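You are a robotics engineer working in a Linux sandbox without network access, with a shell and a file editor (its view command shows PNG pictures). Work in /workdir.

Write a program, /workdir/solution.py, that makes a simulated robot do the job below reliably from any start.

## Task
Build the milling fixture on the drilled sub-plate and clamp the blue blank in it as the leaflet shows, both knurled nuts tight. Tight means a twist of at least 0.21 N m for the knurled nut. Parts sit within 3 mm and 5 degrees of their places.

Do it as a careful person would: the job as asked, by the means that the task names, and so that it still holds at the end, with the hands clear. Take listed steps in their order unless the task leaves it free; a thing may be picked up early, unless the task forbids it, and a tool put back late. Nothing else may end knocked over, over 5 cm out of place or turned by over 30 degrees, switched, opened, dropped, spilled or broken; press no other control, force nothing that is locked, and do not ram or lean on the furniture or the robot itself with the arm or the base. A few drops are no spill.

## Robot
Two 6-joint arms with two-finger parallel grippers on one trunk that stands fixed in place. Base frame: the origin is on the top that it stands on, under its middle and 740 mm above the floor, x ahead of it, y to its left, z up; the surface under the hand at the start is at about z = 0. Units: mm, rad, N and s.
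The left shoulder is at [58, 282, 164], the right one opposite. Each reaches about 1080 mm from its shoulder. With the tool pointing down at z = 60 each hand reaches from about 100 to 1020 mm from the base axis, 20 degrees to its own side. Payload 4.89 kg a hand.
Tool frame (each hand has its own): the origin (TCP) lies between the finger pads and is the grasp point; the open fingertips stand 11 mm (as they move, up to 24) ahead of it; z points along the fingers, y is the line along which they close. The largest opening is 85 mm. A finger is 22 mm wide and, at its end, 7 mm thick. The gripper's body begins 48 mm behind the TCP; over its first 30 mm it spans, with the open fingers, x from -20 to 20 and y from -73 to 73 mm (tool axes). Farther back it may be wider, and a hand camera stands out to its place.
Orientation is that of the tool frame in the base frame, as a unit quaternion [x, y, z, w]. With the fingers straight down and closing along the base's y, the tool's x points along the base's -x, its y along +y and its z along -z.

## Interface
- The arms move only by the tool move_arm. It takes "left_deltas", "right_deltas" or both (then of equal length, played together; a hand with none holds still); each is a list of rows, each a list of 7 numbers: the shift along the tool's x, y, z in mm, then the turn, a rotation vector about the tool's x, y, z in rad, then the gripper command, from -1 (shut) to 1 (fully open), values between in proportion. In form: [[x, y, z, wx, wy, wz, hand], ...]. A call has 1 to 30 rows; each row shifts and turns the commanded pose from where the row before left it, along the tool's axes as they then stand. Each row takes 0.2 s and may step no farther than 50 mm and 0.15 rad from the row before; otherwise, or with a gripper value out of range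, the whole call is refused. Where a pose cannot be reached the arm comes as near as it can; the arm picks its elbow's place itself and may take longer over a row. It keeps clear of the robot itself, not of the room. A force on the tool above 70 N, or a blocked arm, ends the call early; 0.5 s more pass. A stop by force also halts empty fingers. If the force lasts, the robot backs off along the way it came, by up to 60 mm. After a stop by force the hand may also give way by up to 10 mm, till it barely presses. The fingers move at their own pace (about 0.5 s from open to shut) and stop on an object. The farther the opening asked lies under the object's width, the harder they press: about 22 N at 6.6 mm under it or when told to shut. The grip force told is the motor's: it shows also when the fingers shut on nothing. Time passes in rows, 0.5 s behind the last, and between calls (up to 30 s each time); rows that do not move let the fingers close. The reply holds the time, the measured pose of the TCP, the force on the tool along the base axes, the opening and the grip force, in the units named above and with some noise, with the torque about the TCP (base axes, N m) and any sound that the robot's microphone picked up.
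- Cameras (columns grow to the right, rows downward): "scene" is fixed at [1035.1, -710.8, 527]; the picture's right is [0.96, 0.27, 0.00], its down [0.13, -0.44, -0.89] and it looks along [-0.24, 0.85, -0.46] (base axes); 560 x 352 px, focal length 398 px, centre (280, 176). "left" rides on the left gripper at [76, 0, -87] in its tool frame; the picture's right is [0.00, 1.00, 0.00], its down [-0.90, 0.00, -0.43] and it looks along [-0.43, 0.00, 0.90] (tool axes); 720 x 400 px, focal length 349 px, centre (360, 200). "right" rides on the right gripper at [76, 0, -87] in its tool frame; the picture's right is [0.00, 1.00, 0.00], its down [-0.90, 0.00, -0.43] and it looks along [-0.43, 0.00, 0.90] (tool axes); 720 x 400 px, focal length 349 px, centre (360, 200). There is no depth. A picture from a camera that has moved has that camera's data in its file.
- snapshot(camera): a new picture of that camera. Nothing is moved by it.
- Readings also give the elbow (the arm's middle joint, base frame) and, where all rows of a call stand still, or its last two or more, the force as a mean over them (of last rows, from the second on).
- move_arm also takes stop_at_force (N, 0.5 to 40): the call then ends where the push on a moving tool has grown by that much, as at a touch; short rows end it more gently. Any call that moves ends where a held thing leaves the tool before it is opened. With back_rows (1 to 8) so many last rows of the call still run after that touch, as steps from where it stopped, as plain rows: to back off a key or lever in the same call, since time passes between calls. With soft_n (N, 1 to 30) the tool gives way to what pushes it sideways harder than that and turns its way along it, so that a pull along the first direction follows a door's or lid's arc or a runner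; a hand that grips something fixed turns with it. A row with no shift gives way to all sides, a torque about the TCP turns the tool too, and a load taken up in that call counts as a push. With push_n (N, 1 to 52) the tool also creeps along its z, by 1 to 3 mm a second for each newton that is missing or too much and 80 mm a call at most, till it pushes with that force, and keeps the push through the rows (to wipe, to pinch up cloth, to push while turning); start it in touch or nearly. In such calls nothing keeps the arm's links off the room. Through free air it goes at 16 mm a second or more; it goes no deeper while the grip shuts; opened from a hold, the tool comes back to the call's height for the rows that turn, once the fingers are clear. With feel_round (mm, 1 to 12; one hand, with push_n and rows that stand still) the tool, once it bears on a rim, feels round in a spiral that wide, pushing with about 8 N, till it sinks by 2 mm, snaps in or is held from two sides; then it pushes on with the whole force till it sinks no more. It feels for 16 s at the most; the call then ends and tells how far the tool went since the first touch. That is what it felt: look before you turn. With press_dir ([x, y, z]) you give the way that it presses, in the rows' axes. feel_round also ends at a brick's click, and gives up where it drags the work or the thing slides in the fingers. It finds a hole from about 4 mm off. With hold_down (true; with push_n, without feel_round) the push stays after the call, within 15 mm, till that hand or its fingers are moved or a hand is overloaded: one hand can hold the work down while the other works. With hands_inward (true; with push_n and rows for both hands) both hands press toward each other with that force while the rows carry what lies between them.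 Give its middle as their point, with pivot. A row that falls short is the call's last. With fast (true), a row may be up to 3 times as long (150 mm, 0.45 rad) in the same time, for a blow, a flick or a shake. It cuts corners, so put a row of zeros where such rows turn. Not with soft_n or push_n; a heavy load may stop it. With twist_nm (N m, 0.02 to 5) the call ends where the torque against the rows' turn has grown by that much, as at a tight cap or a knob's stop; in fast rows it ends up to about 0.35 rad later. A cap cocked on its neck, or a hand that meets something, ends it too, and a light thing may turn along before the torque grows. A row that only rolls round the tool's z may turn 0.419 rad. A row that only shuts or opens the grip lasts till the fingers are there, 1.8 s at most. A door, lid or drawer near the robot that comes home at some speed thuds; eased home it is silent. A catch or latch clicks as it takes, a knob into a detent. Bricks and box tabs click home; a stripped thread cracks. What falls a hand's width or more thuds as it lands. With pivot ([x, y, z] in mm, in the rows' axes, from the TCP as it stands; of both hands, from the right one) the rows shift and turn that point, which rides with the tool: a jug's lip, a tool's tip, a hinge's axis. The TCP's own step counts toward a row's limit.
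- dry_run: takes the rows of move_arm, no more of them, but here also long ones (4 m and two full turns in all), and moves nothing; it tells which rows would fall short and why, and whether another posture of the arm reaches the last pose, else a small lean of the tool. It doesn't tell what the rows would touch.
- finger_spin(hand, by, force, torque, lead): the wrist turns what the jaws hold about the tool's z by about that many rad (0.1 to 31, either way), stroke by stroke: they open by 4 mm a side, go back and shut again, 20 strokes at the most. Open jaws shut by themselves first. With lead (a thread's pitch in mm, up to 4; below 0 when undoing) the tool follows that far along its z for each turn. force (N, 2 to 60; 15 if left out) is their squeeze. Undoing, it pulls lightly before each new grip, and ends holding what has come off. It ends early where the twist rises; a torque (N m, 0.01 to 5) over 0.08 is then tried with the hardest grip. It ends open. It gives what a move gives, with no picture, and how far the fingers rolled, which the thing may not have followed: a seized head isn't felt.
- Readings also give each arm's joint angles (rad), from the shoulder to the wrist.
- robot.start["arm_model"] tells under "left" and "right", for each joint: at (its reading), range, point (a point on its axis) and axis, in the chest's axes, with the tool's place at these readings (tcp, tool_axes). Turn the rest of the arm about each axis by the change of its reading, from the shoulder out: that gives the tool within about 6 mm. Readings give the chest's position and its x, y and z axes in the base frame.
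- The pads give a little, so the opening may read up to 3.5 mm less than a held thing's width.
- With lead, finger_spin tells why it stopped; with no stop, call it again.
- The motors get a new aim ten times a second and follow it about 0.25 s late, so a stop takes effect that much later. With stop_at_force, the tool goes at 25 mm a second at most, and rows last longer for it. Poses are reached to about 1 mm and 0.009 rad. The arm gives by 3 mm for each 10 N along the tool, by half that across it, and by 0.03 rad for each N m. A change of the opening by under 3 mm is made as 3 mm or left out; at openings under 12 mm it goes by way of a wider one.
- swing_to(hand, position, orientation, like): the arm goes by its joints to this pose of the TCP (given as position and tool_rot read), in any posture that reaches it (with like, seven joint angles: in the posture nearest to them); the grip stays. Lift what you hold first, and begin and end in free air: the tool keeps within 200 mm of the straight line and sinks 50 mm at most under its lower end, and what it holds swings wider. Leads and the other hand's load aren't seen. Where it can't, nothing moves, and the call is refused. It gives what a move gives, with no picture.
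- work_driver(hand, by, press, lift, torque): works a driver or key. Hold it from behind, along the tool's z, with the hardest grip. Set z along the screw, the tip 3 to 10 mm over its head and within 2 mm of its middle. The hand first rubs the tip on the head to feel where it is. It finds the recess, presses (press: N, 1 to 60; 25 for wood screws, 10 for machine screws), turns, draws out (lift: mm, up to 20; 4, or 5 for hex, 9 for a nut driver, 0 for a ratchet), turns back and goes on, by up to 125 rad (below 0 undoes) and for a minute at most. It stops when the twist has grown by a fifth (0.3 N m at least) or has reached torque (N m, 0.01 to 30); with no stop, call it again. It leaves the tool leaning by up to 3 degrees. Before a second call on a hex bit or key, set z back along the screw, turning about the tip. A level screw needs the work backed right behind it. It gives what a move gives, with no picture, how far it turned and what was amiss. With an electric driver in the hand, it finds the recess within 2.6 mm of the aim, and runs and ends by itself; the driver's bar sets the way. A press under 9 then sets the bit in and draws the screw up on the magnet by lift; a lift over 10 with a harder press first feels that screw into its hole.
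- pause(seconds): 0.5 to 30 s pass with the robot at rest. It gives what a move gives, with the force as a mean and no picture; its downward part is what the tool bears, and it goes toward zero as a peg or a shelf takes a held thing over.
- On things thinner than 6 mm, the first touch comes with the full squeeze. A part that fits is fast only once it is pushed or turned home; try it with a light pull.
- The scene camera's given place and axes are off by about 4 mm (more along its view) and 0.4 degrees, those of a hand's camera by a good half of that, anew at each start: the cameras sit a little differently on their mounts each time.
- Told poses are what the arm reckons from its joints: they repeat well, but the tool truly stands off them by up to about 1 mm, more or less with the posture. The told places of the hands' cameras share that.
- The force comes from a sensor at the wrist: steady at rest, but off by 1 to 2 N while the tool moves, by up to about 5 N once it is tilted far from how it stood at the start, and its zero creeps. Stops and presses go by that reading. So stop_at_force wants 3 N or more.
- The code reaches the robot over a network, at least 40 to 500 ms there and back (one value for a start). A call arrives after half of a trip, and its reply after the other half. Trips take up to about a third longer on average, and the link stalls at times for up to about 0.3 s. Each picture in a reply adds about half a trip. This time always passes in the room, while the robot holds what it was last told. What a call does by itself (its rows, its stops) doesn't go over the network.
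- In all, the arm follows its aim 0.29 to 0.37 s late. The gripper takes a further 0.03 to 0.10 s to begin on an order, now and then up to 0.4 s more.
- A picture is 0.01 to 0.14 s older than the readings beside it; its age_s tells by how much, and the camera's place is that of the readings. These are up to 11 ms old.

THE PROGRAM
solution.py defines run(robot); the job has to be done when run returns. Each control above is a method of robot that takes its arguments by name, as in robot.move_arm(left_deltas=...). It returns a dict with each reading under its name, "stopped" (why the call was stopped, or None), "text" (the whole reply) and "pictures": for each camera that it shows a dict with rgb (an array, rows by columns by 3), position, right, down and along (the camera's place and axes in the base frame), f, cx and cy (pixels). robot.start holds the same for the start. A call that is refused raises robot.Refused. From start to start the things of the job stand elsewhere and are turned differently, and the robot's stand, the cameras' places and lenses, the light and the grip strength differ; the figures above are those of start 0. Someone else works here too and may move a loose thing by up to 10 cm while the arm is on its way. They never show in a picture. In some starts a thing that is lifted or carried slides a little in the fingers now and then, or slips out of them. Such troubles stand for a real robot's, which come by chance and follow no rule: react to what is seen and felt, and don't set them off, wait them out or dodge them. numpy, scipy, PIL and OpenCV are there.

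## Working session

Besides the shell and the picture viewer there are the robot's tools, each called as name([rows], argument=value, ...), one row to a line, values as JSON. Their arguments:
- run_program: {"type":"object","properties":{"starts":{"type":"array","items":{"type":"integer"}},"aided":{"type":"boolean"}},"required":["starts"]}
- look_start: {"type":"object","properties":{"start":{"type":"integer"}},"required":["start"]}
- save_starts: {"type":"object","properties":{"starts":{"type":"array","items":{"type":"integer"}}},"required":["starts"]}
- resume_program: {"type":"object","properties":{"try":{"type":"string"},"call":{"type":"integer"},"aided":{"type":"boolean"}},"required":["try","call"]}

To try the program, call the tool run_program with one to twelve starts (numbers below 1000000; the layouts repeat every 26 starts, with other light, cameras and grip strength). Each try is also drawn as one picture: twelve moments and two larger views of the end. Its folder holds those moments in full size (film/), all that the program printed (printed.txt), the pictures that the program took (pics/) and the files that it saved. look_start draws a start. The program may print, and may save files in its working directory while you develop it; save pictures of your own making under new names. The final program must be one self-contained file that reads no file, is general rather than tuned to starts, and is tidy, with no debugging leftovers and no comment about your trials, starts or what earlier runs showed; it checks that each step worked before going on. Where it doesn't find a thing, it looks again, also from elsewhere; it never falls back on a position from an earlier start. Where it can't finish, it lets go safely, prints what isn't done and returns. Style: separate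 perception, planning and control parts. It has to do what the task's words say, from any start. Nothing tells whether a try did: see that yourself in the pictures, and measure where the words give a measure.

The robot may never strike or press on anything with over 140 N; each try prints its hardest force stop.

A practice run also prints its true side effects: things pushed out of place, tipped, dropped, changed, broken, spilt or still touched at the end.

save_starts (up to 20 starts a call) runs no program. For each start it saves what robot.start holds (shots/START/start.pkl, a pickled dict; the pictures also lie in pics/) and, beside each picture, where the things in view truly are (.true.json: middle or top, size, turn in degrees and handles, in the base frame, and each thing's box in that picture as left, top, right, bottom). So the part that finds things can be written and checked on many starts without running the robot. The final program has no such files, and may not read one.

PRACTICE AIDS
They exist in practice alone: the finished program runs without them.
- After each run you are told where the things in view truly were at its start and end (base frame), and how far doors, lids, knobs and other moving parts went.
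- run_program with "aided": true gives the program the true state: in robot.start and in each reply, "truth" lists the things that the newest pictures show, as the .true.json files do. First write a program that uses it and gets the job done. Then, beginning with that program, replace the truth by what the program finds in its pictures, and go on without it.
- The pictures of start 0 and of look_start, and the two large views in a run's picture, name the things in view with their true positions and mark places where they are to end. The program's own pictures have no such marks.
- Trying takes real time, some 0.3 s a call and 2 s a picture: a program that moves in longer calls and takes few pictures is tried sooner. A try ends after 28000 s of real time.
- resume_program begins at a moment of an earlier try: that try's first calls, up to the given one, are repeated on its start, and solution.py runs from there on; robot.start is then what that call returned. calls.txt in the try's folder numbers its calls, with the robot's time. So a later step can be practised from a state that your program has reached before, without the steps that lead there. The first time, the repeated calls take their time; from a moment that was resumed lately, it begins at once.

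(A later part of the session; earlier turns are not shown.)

```bash
cd /workdir && cat src/c_planning.py src/d_control.py
```

```text
# ======================================================================================
# Planning
# ======================================================================================

ROLL_LIMIT = 2.85
NEEDED = np.array([5.0, 8.0, 0.7])       # least spare reach, arm clearance and hand clearance
WANTED = np.array([35.0, 30.0, 6.0])     # more than this brings no further benefit
STANDOFF = 55.0                          # the hand looks at a part from this far back
PAD = 11.0                               # half the width of a finger
TIP_ROOM = 1.5                           # the fingertips stay this far above what a part rests on
MOST_FALL = 4.5                          # a part may be let go this far above its seat
MOST_LEAN = deg(58)


def tool_pose(position, yaw, lean=0.0):
    """The tool pointing down, turned by yaw and leaning about its closing axis, camera side low."""
    return pose(position, turn((0, 0, yaw)) @ turn((0, -lean, 0)) @ TOOL_DOWN)


class Reach:
    """Closed-form model of one arm with its elbow up, for reach and clearance."""

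    def __init__(self, start, side):
        model = start["arm_model"][side]
        base, shoulder, _, elbow, wrist, knuckle, roll = np.array(model["point"]) + start["chest position"]
        axes = unit(np.array(model["axis"]))
        self.base, self.outward = base, np.sign(base[1])
        self.upper, self.fore = (np.linalg.norm(np.cross(link, axes[1])) for link in (elbow - shoulder, wrist - elbow))
        self.upper_offset, self.fore_offset, self.hand_offset = (
            abs((point - base) @ axes[1]) for point in (shoulder, elbow, knuckle))
        self.neck = abs((roll - knuckle) @ axes[5])
        self.hand = abs((np.add(model["tcp"], start["chest position"]) - knuckle) @ axes[6])

    def solve(self, tools):
        """Spare reach, the wrist's roll and spheres round the links, for each tool pose."""
        along = tools[:, :3, 2]
        head = tools[:, :3, 3] - self.hand * along - self.base
        span = np.maximum(np.hypot(head[:, 0], head[:, 1]), self.hand_offset)
        heading = np.arctan2(head[:, 1], head[:, 0]) + self.outward * np.arcsin(self.hand_offset / span)
        ahead = np.stack([np.cos(heading), np.sin(heading), 0 * heading], 1)
        inward = self.outward * np.cross(ahead, UP)
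        neck = self.outward * unit(np.cross(inward, along))
        wrist = head - self.neck * neck - self.hand_offset * inward
        length = np.linalg.norm(wrist, axis=1)
        cosine = (self.upper ** 2 + length ** 2 - self.fore ** 2) / (2 * self.upper * length)
        rise = np.arctan2(wrist[:, 2], (wrist * ahead).sum(1)) + np.arccos(np.clip(cosine, -1, 1))
        elbow = self.upper * (np.cos(rise)[:, None] * ahead + np.sin(rise)[:, None] * UP)
        roll = np.arctan2(-(tools[:, :3, 1] * neck).sum(1), -(tools[:, :3, 0] * neck).sum(1))
        spare = np.min([self.upper + self.fore - length, length - 230, 300 * (ROLL_LIMIT - abs(roll))], axis=0)
        links = [(share * elbow + self.upper_offset * inward, 50 if share < 0.75 else 77)
                 for share in (0.25, 0.33, 0.41, 0.49, 0.57, 0.65, 0.73, 0.8, 0.87, 0.94, 1.0)]
        links += [(elbow + offset * inward, 66) for offset in (20, 55, 90)]
        links += [(elbow + share * (wrist - elbow) + self.fore_offset * inward, 62 - 14 * share)
                  for share in np.linspace(0, 1, 11)]
        links += [(wrist + offset * inward, 50) for offset in (-15, 50, 90, 130)]
        links += [(head - share * self.neck * neck, 48) for share in (0, 0.5, 1, 1.2)]
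        centres = np.stack([centre for centre, _ in links], 1) + self.base
        return spare, roll, heading, centres, np.array([radius for _, radius in links], float)

    def margins(self, tools, gap, obstacles, load=None):
        """Spare reach, arm clearance and hand clearance (n x 3); load is a Body in the tool frame."""
        tools = np.asarray(tools)
        spare, _, _, centres, radii = self.solve(tools)
        result = np.stack([spare, 0 * spare - 1, 0 * spare - 1], 1)
        live = spare > -30
        hand = np.vstack([finger_spheres(gap), PALM_SPHERES])
        if load is not None:
            hand = np.vstack([hand, np.pad(apply(load.pose, load.shape.skin), ((0, 0), (0, 1)))])
        parts = ((centres[live], radii), (on_all(tools[live], hand[:, :3]), hand[:, 3]))
        for column, (points, radii) in enumerate(parts if live.any() else (), 1):
            low, high = points.min(1) - radii.max() - 40, points.max(1) + radii.max() + 40
            clear = (points[..., 2] - radii).min(1)
            for body in obstacles:
                near = np.linalg.norm(np.clip(body.middle, low, high) - body.middle, axis=1) < body.shape.radius
                if near.any():
                    clear[near] = np.minimum(clear[near], body.distance(points[near], radii).min(1))
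            result[live, column] = clear
        return result

    def effort(self, tools, gap, obstacles, lift=0.0):
        """How awkward it is to work at each pose, coming and going; infinite where it cannot be done."""
        result = np.full(len(tools), np.inf)
        live = np.flatnonzero(np.all(self.margins(tools, gap, obstacles) >= NEEDED, axis=1))
        if len(live):
            tools = tools[live]
            ways = np.repeat(tools[:, None], 8, axis=1)
            shares = np.array([0.12, 0.35, 0.65, 1.0])
            ways[:, :4, :3, 3] -= STANDOFF * shares[:, None] * tools[:, None, :3, 2]
            ways[:, 4:, 2, 3] += np.maximum(6.0, lift * shares)
            least = self.margins(ways.reshape(-1, 4, 4), gap, obstacles).reshape(-1, 8, 3).min(1)
            cramped = 3 - np.sqrt(np.clip((least - NEEDED) / (WANTED - NEEDED), 0, 1)).sum(1)
            lean, camera_low = np.arccos(np.clip(-tools[:, 2, 2], -1, 1)), np.maximum(-tools[:, 2, 0] - 0.1, 0)
            strain = 0.9 * lean + 0.2 * (lean > 0.05) + 1.5 * camera_low + 0.1 * abs(self.solve(tools)[1])
            result[live] = np.where(np.all(least >= NEEDED, axis=1), cramped + strain, np.inf)
        return result

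    def coordinates(self, tool):
        """Position, lean vector and unwrapped yaw: straight lines in these keep the roll in range."""
        _, roll, heading, _, _ = self.solve(tool[None])
        lean = align(-UP, tool[:3, 2])
        yaw, guess = yaw_of(lean.T @ tool[:3, :3] @ TOOL_DOWN), heading[0] + roll[0]
        return np.array([*tool[:3, 3], *turn_vector(lean)[:2], guess + wrap(yaw - guess)])

    def line(self, start, goal, step=10.0, turn_step=0.05):
        """Evenly spaced poses after start, up to goal."""
        a, b = self.coordinates(start), self.coordinates(goal)
        count = int(max(np.linalg.norm(b[:3] - a[:3]) / step, np.linalg.norm(b[3:] - a[3:]) / turn_step)) + 1
        return [pose(c[:3], turn((c[3], c[4], 0)) @ turn((0, 0, c[5])) @ TOOL_DOWN)
                for c in np.linspace(a, b, count + 1)[1:]]

    def route(self, start, goal, gap, obstacles, load=None):
        """Waypoints of a short, clear way to the goal, or None."""
        needed = np.minimum((2.0, 8.0, 9.0), self.margins([start, goal], gap, obstacles, load).min(0) - 0.5)

        def clear(a, b):
            poses = self.line(a, b)
            return all(np.all(self.margins(some, gap, obstacles, load) >= needed) for some in (poses[::5], poses))

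        def exits(end):
            inward = unit((self.base - end[:3, 3]) * (1, 1, 0))
            spots = [shifted(end, height * UP + share * height * inward) for share in (0, 0.5, 1.2)
                     for height in (12, 25, 40, 60, 85, 120, 170, 230, 300) if end[2, 3] + height < 560]
            return [end] + [spot for spot in spots if clear(end, spot)]

        def length(stops):
            steps = np.diff([stop[:3, 3] for stop in stops], axis=0)
            return np.linalg.norm(steps, axis=1).sum()

        if clear(start, goal):
            return [goal]
        for first, last in sorted(itertools.product(exits(start), exits(goal)),
                                  key=lambda pair: length([start, *pair, goal])):
            if clear(first, last):
                return [stop for stop in (first, last) if stop is not start and stop is not goal] + [goal]
        return None


# Where each part can be pinched: the middle of a pair of its faces (y is the closing line), their
# distance, and how long a stretch of them the pads should cover.
ENDWISE = np.array([[0.0, 0, 1], [1, 0, 0], [0, 1, 0]])
CHEEKS = {
    "button": [(pose((0, 0, 6)), 16, 12), (pose((0, 0, 0), ENDWISE), 24, 7)],
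    "pin": [(pose((0, 0, 5)), 16, 10), (pose((0, 0, 8), ENDWISE), 40, 7)],
    "post": [(pose((0, 0, 24)), 20, 24), (pose((0, 0, 15.5), ENDWISE), 55, 7)],
    "blank": [(pose((0, 0, 14)), 54, 20), (pose((0, 0, 12), ENDWISE), 24, 20)],
    "strap": [(pose((-6, 0, 6)), 26, 12), (pose((-6, 0, 6), ENDWISE), 12, 12)],
    "washer": [(pose((0, 0, 4)), 23, 8)],
    "nut": [(pose((0, 0, 11.5)), 30, 13)],
}
ON_ITS_SIDE = turn((0, -np.pi / 2, 0))


def opening(width):
    return width + (8.0 if width < 21 else 11.0)


def rest_level(kind, frame):
    """The height of what a part rests on; an upright peg rests on its shoulder."""
    return frame[2, 3] if frame[2, 2] > 0.995 else apply(frame, SHAPES[kind].corners)[:, 2].min()


def tip_height(tools, widths):
    """The height of the fingertips' lowest corner."""
    return tools[..., 2, 3] + fingertip(widths) * tools[..., 2, 2] - PAD * abs(tools[..., 2, 0])


def pad_places(kind, cheeks, width, length, angle):
    """Tool poses that pinch a part from one direction, as (pose, weakness, whether it is the plain one).

    Besides the plain grip there are a higher one, two to the sides, and those that let the
    fingertips clear the table both before and after the part is turned over by a quarter.
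    """
    aim, spots = cheeks @ tool_pose((0, 0, 0), 0, angle), grid(14, 0.5, (1, 0, 0), (0, 0, 1))
    patch = apply(inverse(aim) @ cheeks, [(x, 0, z * length) for x in (-3, 0, 3) for z in np.linspace(-0.48, 0.48, 25)])
    cover = length * ((abs(spots[:, None, 0] - patch[:, 0]) < PAD) & (spots[:, None, 2] > patch[:, 2])).mean(1)
    tools = np.repeat(aim[None], len(spots), axis=0)
    tools[:, :3, 3] = apply(aim, spots - fingertip(width) * UP)
    rests = [pose(rotation=turn((0, quarter * np.pi / 2, 0)) @ cheeks[:3, :3].T) for quarter in range(4)]
    rooms = [tip_height(rest @ tools, width) - rest_level(kind, rest) - TIP_ROOM
             for rest in rests if (rest @ aim)[2, 2] < -np.cos(MOST_LEAN)]
    found = {}
    for room, *others in itertools.permutations(rooms):
        variants = [(room >= 0, 0), (room >= 3.5, 0), (room >= 0, -6), (room >= 0, 6)]
        variants += [((room >= 0) & (other >= -fall), 0) for other in others for fall in (0, MOST_FALL - 0.5)]
        for rank, (allowed, side) in enumerate(variants):
            best = (np.where(allowed, cover, -99) - 0.05 * (spots[:, 0] - side) ** 2 - 0.03 * abs(spots[:, 2] - 7)).argmax()
            if allowed[best] and cover[best] > 4.0:
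                weakness = 3 * max(0.0, 1 - cover[best] / min(length, 12)) + 0.5 * (rank > 0)
                found.setdefault(best, (tools[best], weakness, rank == 0))
    return found.values()


@dataclass
class Grips:
    """Ways to hold one kind of part: tool poses in the part's frame, with their properties."""
    tools: np.ndarray
    widths: np.ndarray
    weakness: np.ndarray
    plain: np.ndarray


@cache
def grips(kind):
    """All grips on a part; a round one is only approached from the side of its x axis."""
    found = []
    for (cheeks, width, length), flip in itertools.product(CHEEKS[kind], (0, np.pi)):
        for angle in deg(np.arange(-180, 180, 7.5)):
            for tool, weakness, plain in pad_places(kind, cheeks, width, length, angle):
                tool = tool @ flat_pose(0, 0, 0, flip)
                palm = SHAPES[kind].distance(apply(tool, PALM_SPHERES[:, :3])) - PALM_SPHERES[:, 3]
                if palm.min() > 1 and (kind in BLOCKS or tool[0, 2] < 1e-6):
                    found.append((tool, width, weakness, plain))
    return Grips(*map(np.array, zip(*found)))


def alike(kind, frame):
    """The poses that are as good as this one because of the part's symmetry."""
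    count = 2 if kind == "blank" else 24 if kind != "strap" and is_upright(frame) else 1
    return np.array([frame @ flat_pose(0, 0, 0, 2 * np.pi * i / count) for i in range(count)])


def clearing_height(kind, frame, obstacles):
    """How far a part is raised straight up to come well clear of where it rests."""
    heights = np.arange(14.0, 90.0, 2.0)
    return heights[np.argmax(support_gap(SHAPES[kind], [raised(frame, h) for h in heights], obstacles) > 11)]


@dataclass
class Option:
    """An arm among obstacles, where some leaflet stands may first have to be slid to other poses."""
    arm: object
    obstacles: list
    slides: dict

    def costs(self, kind, frame, wanted, shunned):
        """For each wanted grip: the cost of picking and of placing here, and the part's pose for it."""
        table, frames = grips(kind), alike(kind, frame)
        tools = frames[:, None] @ table.tools
        fall = np.maximum(rest_level(kind, frame) + TIP_ROOM - 0.4 - tip_height(tools, table.widths), 0)
        tools[..., 2, 3] += fall
        live = wanted & (tools[..., 2, 2] < -np.cos(MOST_LEAN)) & (abs(tools[..., 2, 1]) < 0.5) & (fall < MOST_FALL)
        cost, lift = np.full(live.shape, np.inf), clearing_height(kind, frame, self.obstacles)
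        for width in set(table.widths[live.any(0)]):
            some = live & (table.widths == width)
            cost[some] = self.arm.reach.effort(tools[some], opening(width), self.obstacles, lift)
        for tool in shunned:
            close = np.linalg.norm(tools[..., :3, 3] - tool[:3, 3], axis=-1) < 45
            cost += 3 * close * np.exp(8 * ((tools[..., :3, :3] * tool[:3, :3]).sum((-1, -2)) - 3))
        best = cost.argmin(0), np.arange(len(wanted))
        return np.where(fall[best] > 0, np.inf, cost[best]), cost[best] + 0.3 * fall[best], frames[best[0]]


@dataclass
class Move:
    """One move of a part from start to goal, with the hand's pose in the part's frame."""
    option: Option
    grip: np.ndarray
    width: float
    start: np.ndarray
    goal: np.ndarray
    cost: float = 0.0


def grips_at_goal(kind):
    """Which grips serve at a part's final place: a nut is turned about the tool's axis."""
    tools = grips(kind).tools
    return (kind != "nut") | ((tools[:, 2, 2] < -0.999) & (abs(tools[:, 0, 3]) < 0.1))


def plan_move(options, kind, source, goal, stops=(), plain=True, shunned=()):
    """The first of the cheapest chain of moves from source to goal, by way of stops; or None."""
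    table = grips(kind)
    wanted = table.plain | (not plain)

    def costs(frame, wanted):
        return [np.array(column) for column in
                zip(*(option.costs(kind, frame, some, shunned) for option, some in zip(options, wanted)))]

    first, _, starts = costs(source, [wanted] * len(options))
    if np.isinf(first).all():
        return None
    wanted = [wanted] * len(options) if stops else np.isfinite(first)
    places = [costs(goal, wanted & grips_at_goal(kind))] + [costs(stop, wanted) for stop in stops]
    picks, puts, ends = map(np.array, zip(*places))
    toll = 4.0 + table.weakness + [[2.0 * len(option.slides)] for option in options]
    to_go = np.array([0.0] + [np.inf] * len(stops))
    for _ in range(4):
        onward = puts + toll + to_go[:, None, None]
        to_go = np.minimum(to_go, (picks + onward.min(0)).min((1, 2)))
    total = first + onward
    place, option, grip = np.unravel_index(total.argmin(), total.shape)
    if np.isinf(total.min()):
        return None
    return Move(options[option], table.tools[grip], table.widths[grip], starts[option, grip], ends[place, option, grip],
                total.min())


def free_spots(kind, near, obstacles, count=11):
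    """Some points on the table, well spread, where a part has room; the nearest first."""
    points = np.array([(x, y, 0.0) for x in range(665, 950, 20) for y in range(-380, 470, 20)])
    room = np.min([body.distance(points + 10 * UP, horizon=120.0) for body in obstacles], axis=0)
    points, spots = points[room > SHAPES[kind].radius + 22], []
    for point in points[np.argsort(np.linalg.norm(points[:, :2] - near[:2], axis=1))]:
        if len(spots) < count and all(np.linalg.norm(point - spot) > 95 for spot in spots):
            spots.append(point)
    return spots


def table_stops(kind, spots, on_side):
    """Poses in which a part can be set down at these spots, the right way up or on its side."""
    if kind == "washer" if on_side else kind in PEGS:
        return []
    rest = pose(rotation=ON_ITS_SIDE if on_side else None)
    rest = shifted(rest, -apply(rest, SHAPES[kind].middle) * (1, 1, 0) - rest_level(kind, rest) * UP)
    yaws = np.arange(0, 180 if kind == "blank" else 360, 30) if on_side or kind in BLOCKS else [0]
    return [flat_pose(*spot, deg(yaw)) @ rest for spot in spots for yaw in yaws]


def slides_freely(shape, start, end, obstacles, margin):
    """Whether a part can be slid over the table from one pose to the other."""
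    shift, angle = end[:3, 3] - start[:3, 3], wrap(yaw_of(end) - yaw_of(start))
    frames = np.array([nudged(start, share * np.array([*shift, 0, 0, angle])) for share in np.linspace(0, 1, 12)])
    points = on_all(frames, shape.skin)
    for body in obstacles:
        clear = body.distance(points).min(1)
        if clear.min() < min(margin, clear[0] - 0.5):
            return False
    return True


PRESSES = {"blank": (0.0, 70.0), "strap": (-10.0, 40.0)}      # where along the part, and the fingers' gap


def presses(kind, frame):
    """Tool poses, in a flat part's frame, that set both open fingertips on its top face."""
    along, gap = PRESSES[kind]
    top = (*apply(frame, (along, 0, 0))[:2], apply(frame, SHAPES[kind].corners)[:, 2].max())
    return np.array([inverse(frame) @ tool_pose(top, yaw_of(frame) + deg(side + skew), lean)
                     @ pose((-PAD * np.sign(lean), 0, -fingertip(gap)))
                     for lean in deg([0, 12, 22, 30, 36, 44, -22, -36, -44, -52])
                     for side in (-90, 90) for skew in np.array([-1, -0.5, 0, 0.5, 1]) * SHAPES[kind].high[1]])


def plan_drag(option, kind, source, goal):
    """How to slide a flat part under two fingertips to a spot from which it can go to its goal, or None."""
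    reach, shape, table, gap = option.arm.reach, SHAPES[kind], grips(kind), PRESSES[kind][1]
    held = presses(kind, source)
    pressing = reach.effort(source @ held, gap, option.obstacles) + abs(held[:, 1, 1])
    placing = option.costs(kind, goal, table.plain, ())[1]
    if np.isinf(pressing).all() or np.isinf(placing).all():
        return None
    moves = sorted((np.linalg.norm(shift) / 120 + 3 * abs(angle), (*shift, 0, 0, angle))
                   for shift in grid(220, 20) for angle in deg([0, 15, -15, 30, -30, 45, -45])
                   if shift @ (reach.base - source[:3, 3]) >= 0 and shift[0] <= 0 and shift.any())
    spots = np.array([nudged(source, np.array(move)) for _, move in moves])
    spare = np.max([reach.solve(spots @ turned @ grip)[0] for turned in alike(kind, np.eye(4))
                    for grip in table.tools[np.isfinite(placing)]], axis=0)
    roomy = (pair for pair in itertools.compress(zip(moves, spots), spare > 25)
             if support_gap(shape, [raised(pair[1], 30.0), pair[1]], option.obstacles)[0] > 20
             and slides_freely(shape, source, pair[1], option.obstacles, 9.0))
    best = None
    for (cost, _), spot in itertools.islice(roomy, 150):
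        cost += (option.costs(kind, spot, np.isfinite(placing), ())[0] + placing).min()
        if cost < (best.cost if best else np.inf):
            effort = pressing + reach.effort(spot @ held, gap, option.obstacles)
            if np.isfinite(effort.min()):
                best = Move(option, held[effort.argmin()], gap, source, spot, cost)
    return best


def drag_path(start, goal):
    """Poses of a dragged part; it follows a turn only while it also slides, so long turns go in circles."""
    shift, angle = goal[:3, 3] - start[:3, 3], wrap(yaw_of(goal) - yaw_of(start))
    circles = int(np.ceil(max(0.0, 400 * abs(angle) - np.linalg.norm(shift)) / 30))
    count = int(np.linalg.norm(shift) / 4) + 10 * circles + 1
    path = []
    for share in np.linspace(0, 1, count + 1)[1:]:
        phase = 2 * np.pi * circles * share
        wobble = 5.0 * (np.sin(phase) * np.cross(UP, unit(shift)) + (1 - np.cos(phase)) * unit(shift))
        path.append(nudged(start, np.array([*(share * shift + wobble), 0, 0, share * angle])))
    return path


STAND_GAP = 50.0


def plan_slide(reach, stand, goal, obstacles):
    """The hand's pose on the top edge of a leaflet stand, in its frame, for sliding it to its goal; or None."""
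    down = unit(STAND_FOOT - STAND_TOP)
    held = np.array([pose(STAND_TOP, np.stack([side, np.cross(down, side), down], 1))
                     for side in (np.array([0.0, 1, 0]), np.array([0.0, -1, 0]))])
    effort = sum(reach.effort(end @ held, STAND_GAP, obstacles + [Body("stand", end)]) for end in (stand.pose, goal))
    if np.isinf(effort.min()) or not slides_freely(stand.shape, stand.pose, goal, obstacles, 10.0):
        return None
    return held[effort.argmin()]


def plan_view(reach, mount, start, point, distance, obstacles, earlier=(), yaws=deg(np.arange(-150, 151, 30))):
    """A handy tool pose that shows a point clear of the fingers, unlike the earlier views; or None."""
    ahead = apply(mount, unit(np.array([0, -0.14, 1])) * distance)
    choices = np.array([(yaw, lean) for yaw in yaws for lean in deg([-18, -9, 0, 10, 20, 30])])
    tools = np.array([tool_pose(point, yaw, lean) @ pose(-ahead) for yaw, lean in choices])
    clear = np.all(reach.margins(tools, 85.0, obstacles) > (15, 15, 25), axis=1)
    cost = 0.3 * abs(choices[:, 0] - reach.coordinates(start)[5]) + 0.2 * abs(choices[:, 0]) + 2 * choices[:, 1]
    eyes = (tools @ mount)[:, :3, 3]
    if earlier:
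        likeness = np.max([unit(eyes - point) @ unit(view.eye - point) for view in earlier], axis=0)
        cost -= 7 * np.minimum(np.arccos(np.minimum(likeness, 1)), 0.7)
        for body in obstacles:
            back = inverse(body.pose)
            if body.distance(point[None])[0] > 2:
                cost += 4 * body.shape.hides(apply(back, point), apply(back, eyes), 0.0)
    return tools[clear][cost[clear].argmin()] if clear.any() else None


# ======================================================================================
# Control
# ======================================================================================

class Setback(Exception):
    """A step did not work out; it may be tried again after a new look."""


class Arm:
    """One arm with its gripper and hand camera."""

    def __init__(self, robot, side):
        self.robot, self.side = robot, side
        self.reach = Reach(robot.start, side)
        self.read(robot.start)
        self.command = 1.0
        self.load, self.width = None, 0.0       # the held part, in the tool frame, and its width
        self.mount = inverse(self.tool) @ View(robot.start["pictures"][side]).told
        self.mount_error = np.eye(4)
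        self.palette = None

    def read(self, reply):
        def own(name):
            return reply[f"{self.side}_{name}"]

        self.tool = pose(own("position"), Rotation.from_quat(own("tool_rot")).as_matrix())
        self.torque, self.gap, self.joints = own("wrist_torque"), own("finger_gap"), own("joint angles")
        self.stopped = reply["stopped"]

    def order(self, control, **arguments):
        try:
            self.read(control(**arguments))
        except self.robot.Refused as refusal:
            raise Setback(f"the {self.side} arm refused: {refusal}") from refusal

    def look(self):
        picture = self.robot.snapshot(camera=self.side)["pictures"][self.side]
        view = View(picture, self.mount_error, gap=self.gap, palette=self.palette)
        view.tool = self.tool = view.told @ inverse(self.mount)
        return view

    def play(self, poses, rest=2, **options):
        """Moves through the poses, one to a row, and rests. Returns whether it ran to its end."""
        steps = [inverse(a) @ b for a, b in zip([self.tool, *poses], poses)] + [np.eye(4)] * rest
        rows = [[*map(float, step[:3, 3]), *map(float, turn_vector(step[:3, :3])), self.command] for step in steps]
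        for first in range(0, len(rows), 30):
            self.order(self.robot.move_arm, **{f"{self.side}_deltas": rows[first:first + 30]}, **options)
            if self.stopped:
                return False
        return True

    def follow(self, poses):
        if not self.play(poses):
            raise Setback(f"the {self.side} arm was stopped on its way: {self.stopped}")

    def go(self, goal, step=12.0, turn_step=0.07):
        self.follow(self.reach.line(self.tool, goal, step, turn_step))

    def settle(self, goal):
        """Goes a short way, and corrects what the joints' play leaves over."""
        for _ in range(3):
            self.go(goal)
            miss = inverse(goal) @ self.tool
            if np.linalg.norm(miss[:3, 3]) < 0.7 and np.linalg.norm(turn_vector(miss[:3, :3])) < 0.012:
                break

    def travel(self, goal, obstacles, gap=None):
        """Goes to a pose by a clear route, gently if it carries something, and arrives with that gap."""
        if gap is not None and gap < self.gap - 3:
            self.open(gap)
        way = self.reach.route(self.tool, goal, self.gap, obstacles, self.load)
        if way is None:
            raise Setback(f"no clear way for the {self.side} arm")
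        for stop in way:
            self.go(stop, *((24.0, 0.09) if self.load else (36.0, 0.13)))
        if gap is not None and abs(gap - self.gap) > 1:
            self.open(gap)

    def withdraw(self, obstacles):
        """Draws the empty hand back along its fingers, or upward if there is no room for that."""
        ways = [backed(self.tool, STANDOFF), raised(self.tool, 40.0), backed(self.tool, 25.0), raised(self.tool, 15.0)]
        free = np.all(self.reach.margins(ways, self.gap, obstacles) > 0, axis=1)
        self.go(ways[free.argmax() if free.any() else -1], 8.0)

    def probe(self, goal, force=5.0):
        """Creeps toward a pose until it touches something. Returns how far short it stayed."""
        self.play(self.reach.line(self.tool, goal, 2.5), rest=1, stop_at_force=force)
        return float(np.linalg.norm(goal[:3, 3] - self.tool[:3, 3]))

    def feel_down(self, force=10.0, width=4.0):
        """Presses the held part down, feeling round for the hole if it bears on a rim."""
        down = [float(v) for v in -self.tool[2, :3]]
        self.play([], rest=4, push_n=force, feel_round=width, press_dir=down)

    def open(self, gap):
        self.command, self.load = float(np.clip(gap / 42.5 - 1, -1, 1)), None
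        self.play([], rest=1)
        self.play([], rest=2)

    def shut(self, width):
        """Shuts the fingers. Returns whether they hold something of that width."""
        self.command, self.width = -1.0, width
        self.play([], rest=1)
        self.play([], rest=2)
        return self.holds()

    def holds(self):
        return max(1.0, self.width - 3.6) < self.gap < self.width + 2.0

    def roll(self, angle, **options):
        """Turns the tool about its own axis. Returns whether it got all the way."""
        count = int(abs(angle) / 0.14) + 1
        return self.play([self.tool @ flat_pose(0, 0, 0, a) for a in np.linspace(0, angle, count + 1)[1:]], **options)

    def spin(self, **options):
        self.order(self.robot.finger_spin, hand=self.side, **options)
        self.command, self.load = float(self.gap / 42.5 - 1), None

    def unfold(self):
        """Rises clear of the table, and changes to the posture that the planner knows if need be."""
        self.play([raised(self.tool, h) for h in np.linspace(0, max(0.0, 450 - self.tool[2, 3]), 12)[1:]])
        above_base = self.reach.base + (140, 180 * self.reach.outward, 436)
        for position in (above_base, above_base + (0, 0, 80), above_base + (100, 60 * self.reach.outward, 0)):
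            if abs(self.joints[0]) < np.pi / 2 and self.joints[5] > 0:
                return
            with suppress(Setback):
                self.order(self.robot.swing_to, hand=self.side, position=position.tolist(), orientation=[0, 1, 0, 0],
                           like=[0, 0, 0, 1.5, 1.5, np.pi / 2, 0])
```

```bash
cd /workdir && cat src/e_job.py
```

```text
# ======================================================================================
# The job
# ======================================================================================

NUT_TORQUE, NUT_PROOF, NUT_PITCH = 0.32, 0.25, 1.25
ASIDE = -95.0           # a stand with its middle at this y is out of the left arm's way
MOST_MOVES = 16         # for one step of the leaflet
TABLE_SPOTS = [(850, 110), (900, 340), (700, 340), (970, 80), (850, 480), (700, 100), (650, 500)]
RACK_SPOTS = [(840, -190), (690, -150), (960, -140), (750, -340), (920, -340)]
STAND_SPOTS = [(540, 90), (230, 110)]
NEAR_SPOTS = [(520, 360), (520, -300), (520, 90)]

# The leaflet's steps: each part with its place in the plate's frame.
STEPS = ([("button", pose((*at, PLATE_TOP))) for at in BUTTON_HOLES]
         + [("pin", pose((*at, PLATE_TOP))) for at in PIN_HOLES]
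         + [("post", pose((*at, PLATE_TOP))) for at in POST_HOLES]
         + [("blank", pose((0, 0, 36)))]
         + [("strap", flat_pose(*at, 60, np.pi * (at[0] > 0)) @ pose((-STRAP_STUD_HOLE, 0, 0))) for at in STUDS[::-1]]
         + [("washer", pose((*at, 72))) for at in STUDS[::-1]]
         + [("nut", pose((*at, 80))) for at in STUDS[::-1]])


def sits_at(kind, frame, goal, above=2.5):
    """Whether a part at this pose counts as being at the goal."""
    angle = min(np.linalg.norm(turn_vector(like[:3, :3].T @ frame[:3, :3])) for like in alike(kind, goal))
    square = angle < deg(5) if kind in BLOCKS else frame[:3, 2] @ goal[:3, 2] > np.cos(deg(5))
    return square and apart(frame, goal) < 3.5 and -2.5 < frame[2, 3] - goal[2, 3] < above


class Workplace:
    """What is known of the things on the table, and the looking that keeps it true."""

    def __init__(self, robot):
        self.left, self.right = Arm(robot, "left"), Arm(robot, "right")
        self.active = self.left
        self.plate = self.rack = None
        self.stands = {}        # each leaflet stand, with the pose it was found in
        self.holes = []         # poses in which a peg stands in the rack or the plate
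        self.loose = []         # parts that have been found but are not yet in their places
        self.latest = None      # the one of them that was found or set down last
        self.placed = []
        self.steps = list(STEPS)

    def bodies(self, without=None):
        known = [self.plate, self.rack, *self.stands, *self.loose, *self.placed]
        return [body for body in known if body is not None and body is not without]

    def missing(self):
        return Counter(kind for kind, _ in self.steps) - Counter(part.kind for part in self.loose)

    def book(self, part):
        self.loose.append(part)
        self.latest = part
        return part

    def park(self, arm):
        home = tool_pose(arm.reach.base + (490, 30 * arm.reach.outward, 286), 0.0)
        if np.linalg.norm(home[:3, 3] - arm.tool[:3, 3]) > 10:
            arm.travel(home, self.bodies())

    def use(self, arm):
        """Gets the other arm out of this one's way."""
        self.park(self.right if arm is self.left else self.left)
        self.active = arm

    def view_of(self, point, distance, arms=None, **options):
        """A picture of a point by the first of these arms that can take one, or None."""
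        for arm in arms or sorted((self.left, self.right), key=lambda arm: arm is not self.active):
            tool = plan_view(arm.reach, arm.mount, arm.tool, np.array(point), distance, self.bodies(), **options)
            if tool is not None:
                self.use(arm)
                arm.travel(tool, self.bodies(), 85.0)
                arm.play([], rest=1)
                return arm.look()
        return None

    def views_of(self, spots, distance, arms=None, rounds=2):
        """Pictures of one spot after another, and then of each again from elsewhere."""
        taken = {spot: [] for spot in spots}
        for spot in spots * rounds:
            view = self.view_of(spot, distance, arms, earlier=taken[spot])
            if view:
                taken[spot].append(view)
                yield view

    # ---- the first look round

    def survey(self):
        for arm in (self.left, self.right):
            arm.unfold()
        self.survey_plate()
        sightings = [self.survey_stand(spot) for spot in STAND_SPOTS]
        self.calibrate(self.left)
        for stand, view in filter(None, sightings):
            view.camera = view.told @ self.left.mount_error
            self.stands[stand] = stand.pose = refit_stand(view, stand.pose)[0]
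        self.survey_loose()
        self.calibrate(self.right)
        self.survey_rack()

    def survey_plate(self):
        for distance in (620, 560):
            for view in self.views_of(on_table(TABLE_SPOTS), distance, [self.left], 1):
                frame = find_plate(view)
                if frame is not None:
                    self.plate = Body("plate", frame)
                    return
        raise Setback("the sub-plate was not found")

    def survey_stand(self, spot):
        for view in self.views_of([(spot[0], spot[1] + aside, 130) for aside in (0, 90, -90)], 500, [self.left]):
            stand = find_stand(view, self.bodies())
            if stand:
                self.stands[stand] = stand.pose
                return stand, view
        return None

    def calibrate(self, arm):
        toward = unit((self.plate.middle - arm.reach.base) * (1, 1, 0))
        heading = np.arctan2(toward[1], toward[0])
        views = [self.view_of(self.plate.middle - 45 * toward, distance, [arm], yaws=[heading + deg(yaw)])
                 for distance, yaw in ((360, 0), (260, 0), (260, 70), (260, -70))]
        views = [view for view in views if view]
        mount_error, frame, quality = calibrate(views, self.plate.pose, list(self.stands))
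        if quality < GOOD_FIT:
            raise Setback(f"the {arm.side} camera could not be matched to the sub-plate")
        arm.mount_error, arm.palette, self.plate.pose = mount_error, Palette.around(views[0], frame), frame

    def survey_loose(self):
        """Looks over the table until every part that lies on it has been seen."""
        wanted = sorted(kind for kind, _ in STEPS if kind not in PEGS)
        fixed, found = [self.plate, *self.stands], []
        for view in self.views_of(on_table(TABLE_SPOTS), 400, [self.left], 1):
            found += find_loose(view, fixed)
            self.loose = []
            for _, body in sorted(found, key=lambda item: -item[0]):
                if self.missing()[body.kind] and all(apart(body.pose, other.pose) > 18 for other in self.loose):
                    self.loose.append(body)
            if sorted(body.kind for body in self.loose) == wanted:
                return

    def survey_rack(self):
        self.rack = next(filter(None, map(find_rack, self.views_of(on_table(RACK_SPOTS), 380, [self.right]))), None)
        if self.rack is None:
            raise Setback("the rack was not found")
        counts, pegs = Counter(kind for kind, _ in STEPS if kind in PEGS), []
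        for view in self.views_of([tuple(self.rack.middle)], 260, [self.right], 3):
            pegs = max(pegs, find_pegs(view, self.rack, counts), key=len)
            if len(pegs) == counts.total():
                break
        self.loose += pegs
        self.holes = [peg.pose for peg in pegs] + [self.plate.pose @ place for kind, place in STEPS if kind in PEGS]

    # ---- keeping track of the parts

    def sight(self, arm, part, span=6.0, yaw_span=deg(4)):
        """Updates a part's pose from the hand's camera. Returns whether it is about where it was."""
        view, turns = arm.look(), part.kind in BLOCKS or not is_upright(part.pose)
        frame, quality = locate(view, part.kind, part.pose, self.bodies(part), span, yaw_span * turns)
        if quality < (0.5 if part.kind in BLOCKS else 0.35):
            return False
        ray = unit(frame[:3, 3] - view.eye)
        grazing, ahead = np.clip((0.55 + ray[2]) / 0.3, 0, 1), unit(ray * (1, 1, 0))
        part.pose = shifted(frame, grazing * ((part.pose - frame)[:3, 3] @ ahead) * ahead)
        return True

    def inspect(self, point, expected=False):
        """Looks at a point from several sides and books a missing part that lies there. Returns it."""
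        views, centres = [], []
        for _ in range(3):
            view = self.view_of(point, 270, earlier=views)
            if view:
                strays = [p for p in find_strays(view, self.bodies()) if np.linalg.norm(p - point) < 60]
                if not (strays or views or expected):
                    return None
                point = min(strays, key=lambda stray: np.linalg.norm(stray - point), default=point)
                views.append(view)
                centres.append(point)
        places = [("peg", hole) for hole in self.holes] + [(kind, self.plate.pose @ at) for kind, at in self.steps]
        for first, centre in enumerate(centres if len(views) > 1 else ()):
            fits = []
            for kind in self.missing():
                guesses = [frame for name, frame in places if name in (kind, "peg" * (kind in PEGS))
                           and np.linalg.norm(frame[:2, 3] - centre[:2]) < 25]
                fits.append((kind, *identify(views[first:] + views[:first], kind, centre, self.bodies(), guesses)))
            kind, frame, quality = max(fits, key=lambda fit: fit[2])
            if quality > GOOD_FIT:
                return self.book(Body(kind, frame))
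        return None

    def forget_moved(self, view):
        """Strikes off the loose parts that this view should show and does not."""
        for part in list(self.loose):
            others = self.bodies(part)
            if view.shows(apply(part.pose, part.shape.skin), others).mean() > 0.9 and part.distance(view.eye[None]) < 480:
                if locate(view, part.kind, part.pose, others, 4.0)[1] < 0.25:
                    self.loose.remove(part)

    def search(self, near):
        """Looks for the missing parts, first round a point and then farther and farther from it."""
        spots = on_table([near[:2], *TABLE_SPOTS, *RACK_SPOTS, *NEAR_SPOTS])
        spots.sort(key=lambda spot: np.linalg.norm(np.subtract(spot, near)))
        dismissed = []
        for view in self.views_of(spots[:1] + spots, 380):
            self.forget_moved(view)
            for point in sorted(find_strays(view, self.bodies()), key=lambda point: np.linalg.norm(point - near)):
                known = sum(np.linalg.norm(point - other) < 30 for other in dismissed) > 1
                if 380 < point[0] < 1100 and -480 < point[1] < 560 and not known and not self.inspect(point):
                    dismissed.append(point)
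                if not self.missing():
                    return


def on_table(spots):
    return [(float(x), float(y), 0.0) for x, y in spots]


class Job(Workplace):
    """Builds the fixture step by step, and picks up again after a setback."""

    def __init__(self, robot):
        super().__init__(robot)
        self.last_seen = np.array((*TABLE_SPOTS[0], 0.0))       # where a missing part is looked for first
        self.shunned = []                                       # hand poses that have failed in this step

    # ---- the leaflet stands

    def slide_once(self, stand, goal):
        """Slides a leaflet stand by its top edge, taking just its weight, and looks where it ends."""
        arm = self.left
        self.use(arm)
        grip = plan_slide(arm.reach, stand, goal, self.bodies(stand))
        if grip is None:
            raise Setback("a leaflet stand cannot be slid")
        grasp = stand.pose @ grip
        arm.travel(backed(grasp, STANDOFF), self.bodies(), STAND_GAP)
        arm.settle(backed(grasp, STANDOFF))
        if arm.probe(grasp, 4.0) < 5 and arm.shut(3.0):
            with suppress(Setback):
                arm.go(raised(arm.tool, 2.0))
                arm.go(raised(goal @ grip, 2.0), 10.0, 0.02)
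                arm.go(raised(arm.tool, -2.0))
            moved = arm.tool @ inverse(grip)
            stand.pose = flat_pose(*moved[:2, 3], 0, yaw_of(moved))
        arm.open(STAND_GAP)
        arm.go(backed(arm.tool, STANDOFF))
        for view in self.views_of([tuple(stand.middle)], 500, [arm], 3):
            frame, quality = refit_stand(view, stand.pose)
            found = Body("stand", frame) if quality > GOOD_FIT else find_stand(view, self.bodies(stand))
            if found:
                stand.pose = found.pose
                return

    def slide(self, stand, goal):
        for _ in range(4):
            if apart(stand.pose, goal) < 15 and abs(wrap(yaw_of(stand.pose) - yaw_of(goal))) < deg(8):
                return
            self.slide_once(stand, goal)
        raise Setback("a leaflet stand does not stay where it is slid")

    def options(self, part):
        """Both arms as things stand, then each with some of the stands slid out of its way."""
        aside = {stand: shifted(home, (0, ASIDE - home[1, 3], 0)) for stand, home in self.stands.items()}
        found = []
        for arm, wanted in ((self.right, self.stands), (self.left, aside)):
            movable = [stand for stand in wanted if apart(stand.pose, wanted[stand]) > 30]
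            for count in range(len(movable) + 1):
                for group in itertools.combinations(movable, count):
                    obstacles = [Body("stand", wanted[body]) if body in group else body for body in self.bodies(part)]
                    found.append(Option(arm, obstacles, {stand: wanted[stand] for stand in group}))
        return sorted(found, key=lambda option: len(option.slides))

    # ---- handling the parts

    def reach_for(self, part, move, gap):
        """Comes up to a part, looks at it afresh and returns the hand's pose on it.

        The part is off the books from here on, until it has been seen at rest again.
        """
        arm = move.option.arm
        self.use(arm)
        part.pose = move.start
        arm.travel(backed(part.pose @ move.grip, STANDOFF), self.bodies(), gap)
        there = self.sight(arm, part)
        grasp, self.last_seen = part.pose @ move.grip, part.middle
        if there and np.any(arm.reach.margins([grasp], gap, self.bodies(part)) < (1.0, 3.0, -0.3)):
            raise Setback(f"the {part.kind} needs another grip")
        self.loose.remove(part)
        if not there:
            raise Setback(f"the {part.kind} is not where it was")
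        arm.settle(backed(grasp, 30.0))
        return grasp

    def grasp(self, part, move):
        arm = move.option.arm
        grasp = self.reach_for(part, move, opening(move.width))
        if arm.probe(grasp, 6.0) > 3:
            raise Setback(f"the fingers met something on their way to the {part.kind}")
        arm.settle(grasp)
        if not arm.shut(move.width):
            raise Setback(f"the fingers missed the {part.kind}")
        arm.load = Body(part.kind, shifted(inverse(move.grip), (inverse(arm.tool) @ grasp)[:3, 3] * (1, 0, 1)))

    def line_up(self, arm, goal, height):
        """Brings the held part over its goal by sight. Returns the hand's pose with the part home."""
        arm.travel(raised(goal @ inverse(arm.load.pose), height), self.bodies())
        if not arm.holds():
            raise Setback(f"the {arm.load.kind} has slipped out of the fingers")
        arm.play([], rest=1)
        view = arm.look()
        arm.load.pose = find_held(view, arm.load)[0]
        for base in (self.plate, self.rack):
            if base.distance(goal[None, :3, 3] * (1, 1, 0)) <= 0:
                blockers = self.bodies(base) + [Body(arm.load.kind, view.tool @ arm.load.pose)]
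                seen, quality = refine([view], base.shape, base.pose, blockers, (1.5, 1.5, 0.7, 0, 0, 0.003))
                goal = seen @ inverse(base.pose) @ goal if quality > 0.35 else goal
        home = goal @ inverse(arm.load.pose)
        arm.settle(raised(home, height - 5))
        return home

    def put(self, arm, goal):
        """Sets the held part down at its goal, feeling for the hole or stud if there is one."""
        kind = arm.load.kind
        height, fitted = clearing_height(kind, goal, self.bodies()), rest_level(kind, goal) > 1
        for _ in range(3):
            home = self.line_up(arm, goal, height)
            arm.probe(raised(home, -3.0))
            if fitted and arm.tool[2, 3] - home[2, 3] > 6.0:
                arm.feel_down()
            if fitted and 1.5 < arm.tool[2, 3] - home[2, 3] < 7.0:
                arm.probe(raised(arm.tool, -10.0), 10.0)
            if arm.tool[2, 3] - home[2, 3] < 7.0 and arm.holds():
                return self.release(arm, kind, goal, home)
            arm.go(raised(arm.tool, home[2, 3] + height - arm.tool[2, 3]), 5.0)
        raise Setback(f"the {kind} does not go home")

    def release(self, arm, kind, goal, home):
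        """Lets go of a part and books it where it is seen; looks closely unless it was felt to seat."""
        part, seated = Body(kind, goal), abs(arm.tool[2, 3] - home[2, 3]) < 3.0
        self.last_seen = part.middle
        arm.open(opening(arm.width))
        arm.withdraw(self.bodies() + [part])
        if seated and self.sight(arm, part, 4.0) and sits_at(kind, part.pose, goal):
            part.pose = goal if rest_level(kind, goal) > RACK_TOP + 1 else part.pose
            return self.book(part)
        return self.inspect(self.last_seen, expected=True)

    def screw_on(self, arm, goal):
        """Starts the held nut on its stud, then runs it down."""
        home = self.line_up(arm, goal, clearing_height("nut", goal, self.bodies()) + 2)
        arm.probe(raised(home, 2.0), 4.0)
        arm.feel_down(6.0, 3.0)
        arm.roll(min(4.5, ROLL_LIMIT + arm.reach.solve(arm.tool[None])[1][0]), push_n=5.0)
        if not arm.holds() or apart(arm.tool, home) > 4.5:
            raise Setback("the nut did not start on its stud")
        return self.tighten(arm, goal, home)

    def tighten(self, arm, goal, home):
        """Spins the nut down until it also stands a twist of the wrist."""
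        self.last_seen = goal[:3, 3]
        for _ in range(6):
            arm.spin(by=19.0, force=15.0, torque=NUT_TORQUE, lead=NUT_PITCH)
            if arm.tool[2, 3] - home[2, 3] < -6:
                break
            if arm.stopped and arm.shut(arm.width):
                if not arm.roll(0.5, twist_nm=NUT_PROOF) and abs(arm.torque[2]) > NUT_PROOF - 0.03:
                    return self.release(arm, "nut", goal, raised(home, -1.5))
        raise Setback("the nut does not come tight")

    def drag(self, part, move):
        """Slides a flat part over the table under two fingertips."""
        arm = move.option.arm
        touch = self.reach_for(part, move, move.width)
        arm.settle(raised(touch, 6.0))
        arm.probe(raised(touch, -6.0), 4.0)
        if abs(arm.tool[2, 3] - touch[2, 3]) > 4.5:
            raise Setback(f"the fingers did not land on the {part.kind}")
        arm.go(raised(arm.tool, -3.5))
        arm.follow([frame @ inverse(part.pose) @ arm.tool for frame in drag_path(part.pose, move.goal)])
        arm.go(raised(arm.tool, 10.0))
        part.pose = move.goal
        self.last_seen = part.middle
        arm.withdraw(self.bodies() + [part])
        return self.book(part) if self.sight(arm, part, 14.0, deg(24)) else None

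    def let_go(self, arm):
        """Empties the hand without dropping anything, and draws it back."""
        if arm.load is not None:
            self.last_seen = arm.tool[:3, 3] * (1, 1, 0)
            if arm.gap > 2:
                with suppress(Setback):
                    self.set_aside(arm)
        if arm.command == -1.0:
            arm.open(opening(arm.gap) + 4)
        with suppress(Setback):
            arm.withdraw(self.bodies())

    def set_aside(self, arm):
        """Lowers whatever the hand holds onto a free spot of the table."""
        load = Body(arm.load.kind, arm.tool @ arm.load.pose)
        drop = apply(load.pose, load.shape.corners)[:, 2].min()
        for spot in free_spots(load.kind, load.middle, self.bodies()):
            tool = shifted(arm.tool, spot - load.middle * (1, 1, 0) - drop * UP)
            if np.all(arm.reach.margins([raised(tool, 5.0), raised(tool, 30.0)], 85.0, self.bodies()) > 0):
                arm.travel(raised(tool, 30.0), self.bodies())
                arm.probe(raised(tool, -20.0))
                self.last_seen = spot
                return

    # ---- the leaflet's steps

    def plan(self, part, goal):
        """The part's next move: straight to its goal if that can be done, else toward it."""
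        kind, options = part.kind, self.options(part)
        usual = [option for option in options if not (option.slides and kind in PEGS)]
        spots = free_spots(kind, goal[:3, 3], [body for option in options for body in option.obstacles])
        stops = table_stops(kind, spots, on_side=False)
        if kind in PEGS:
            others = [body for body in self.loose + self.placed if body is not part]
            stops = [hole for hole in self.holes if apart(hole, part.pose) > 5 and apart(hole, goal) > 5
                     and all(body.distance(hole[None, :3, 3] + 5 * UP) > 13 for body in others)]
        for some_options, some_stops, plain in ((usual, [], True), (usual, stops, True), (options, [], False),
                                                (options, stops + table_stops(kind, spots, on_side=True), False)):
            move = plan_move(some_options, kind, part.pose, goal, some_stops, plain, self.shunned)
            if move is not None:
                return move, False
        for option in options if kind in BLOCKS and is_upright(part.pose) else ():
            move = plan_drag(option, kind, part.pose, goal)
            if move is not None:
                return move, True
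        return None, False

    def advance(self, kind, goal):
        """Moves a part of this kind toward its goal. Returns it once it is seen to be there."""
        parts = [part for part in self.loose if part.kind == kind]
        for part in sorted(parts, key=lambda part: (part is not self.latest, apart(part.pose, goal))):
            if kind != "nut" and sits_at(kind, part.pose, goal):
                return part
            on_stud = kind == "nut" and sits_at(kind, part.pose, goal, above=10.0)
            if on_stud:
                move, dragged = plan_move(self.options(part), kind, part.pose, goal, plain=True), False
            else:
                move, dragged = self.plan(part, goal)
            if move is not None:
                break
        else:
            raise Setback(f"no hand can take a {kind} to its place")
        for stand, there in move.option.slides.items():
            self.slide(stand, there)
        arm = move.option.arm
        self.shunned.append(move.start @ move.grip)
        if dragged:
            part = self.drag(part, move)
        else:
            self.grasp(part, move)
            if on_stud:
                part = self.tighten(arm, goal, goal @ move.grip)
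            else:
                arm.go(raised(arm.tool, clearing_height(kind, part.pose, self.bodies())), 5.0)
                screws = kind == "nut" and sits_at(kind, move.goal, goal)
                part = (self.screw_on if screws else self.put)(arm, move.goal)
        self.shunned.pop()
        return part if part is not None and part.kind == kind and sits_at(kind, part.pose, goal) else None

    def do_step(self, kind, goal):
        self.shunned, given_up = [], Counter()
        for _ in range(MOST_MOVES):
            try:
                if self.missing() - given_up:
                    self.search(self.last_seen)
                    given_up = self.missing()
                if all(part.kind != kind for part in self.loose):
                    break
                part = self.advance(kind, goal)
                if part is not None:
                    return part
            except Setback as trouble:
                print(f"Trying again: {trouble}.")
                self.let_go(self.active)
        raise Setback(f"a {kind} could not be put in its place")

    def build(self):
        while self.steps:
            kind, place = self.steps[0]
            part = self.do_step(kind, self.plate.pose @ place)
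            self.loose.remove(part)
            self.placed.append(part)
            self.steps.pop(0)

    def tidy_up(self):
        """Slides the leaflet stands back and takes the hands clear."""
        for stand, home in self.stands.items():
            self.slide(stand, home)
        for arm in (self.left, self.right):
            self.park(arm)


def persist(job, action, tries):
    """Does something, again after a setback. Returns whether it was done."""
    for _ in range(tries):
        try:
            action()
            return True
        except Setback as trouble:
            print(f"Setback: {trouble}.")
            with suppress(Setback):
                job.let_go(job.active)
    return False


def run(robot):
    job = Job(robot)
    if persist(job, job.survey, 3):
        persist(job, job.build, 1)
    if not persist(job, job.tidy_up, 3):
        print("Not done: the leaflet stands may not be back in their places.")
    if job.steps:
        print("Not done: still to be fitted are", ", ".join(kind for kind, _ in job.steps) + ".")
    else:
        print("Done: the fixture is built and both nuts are tight.")
```

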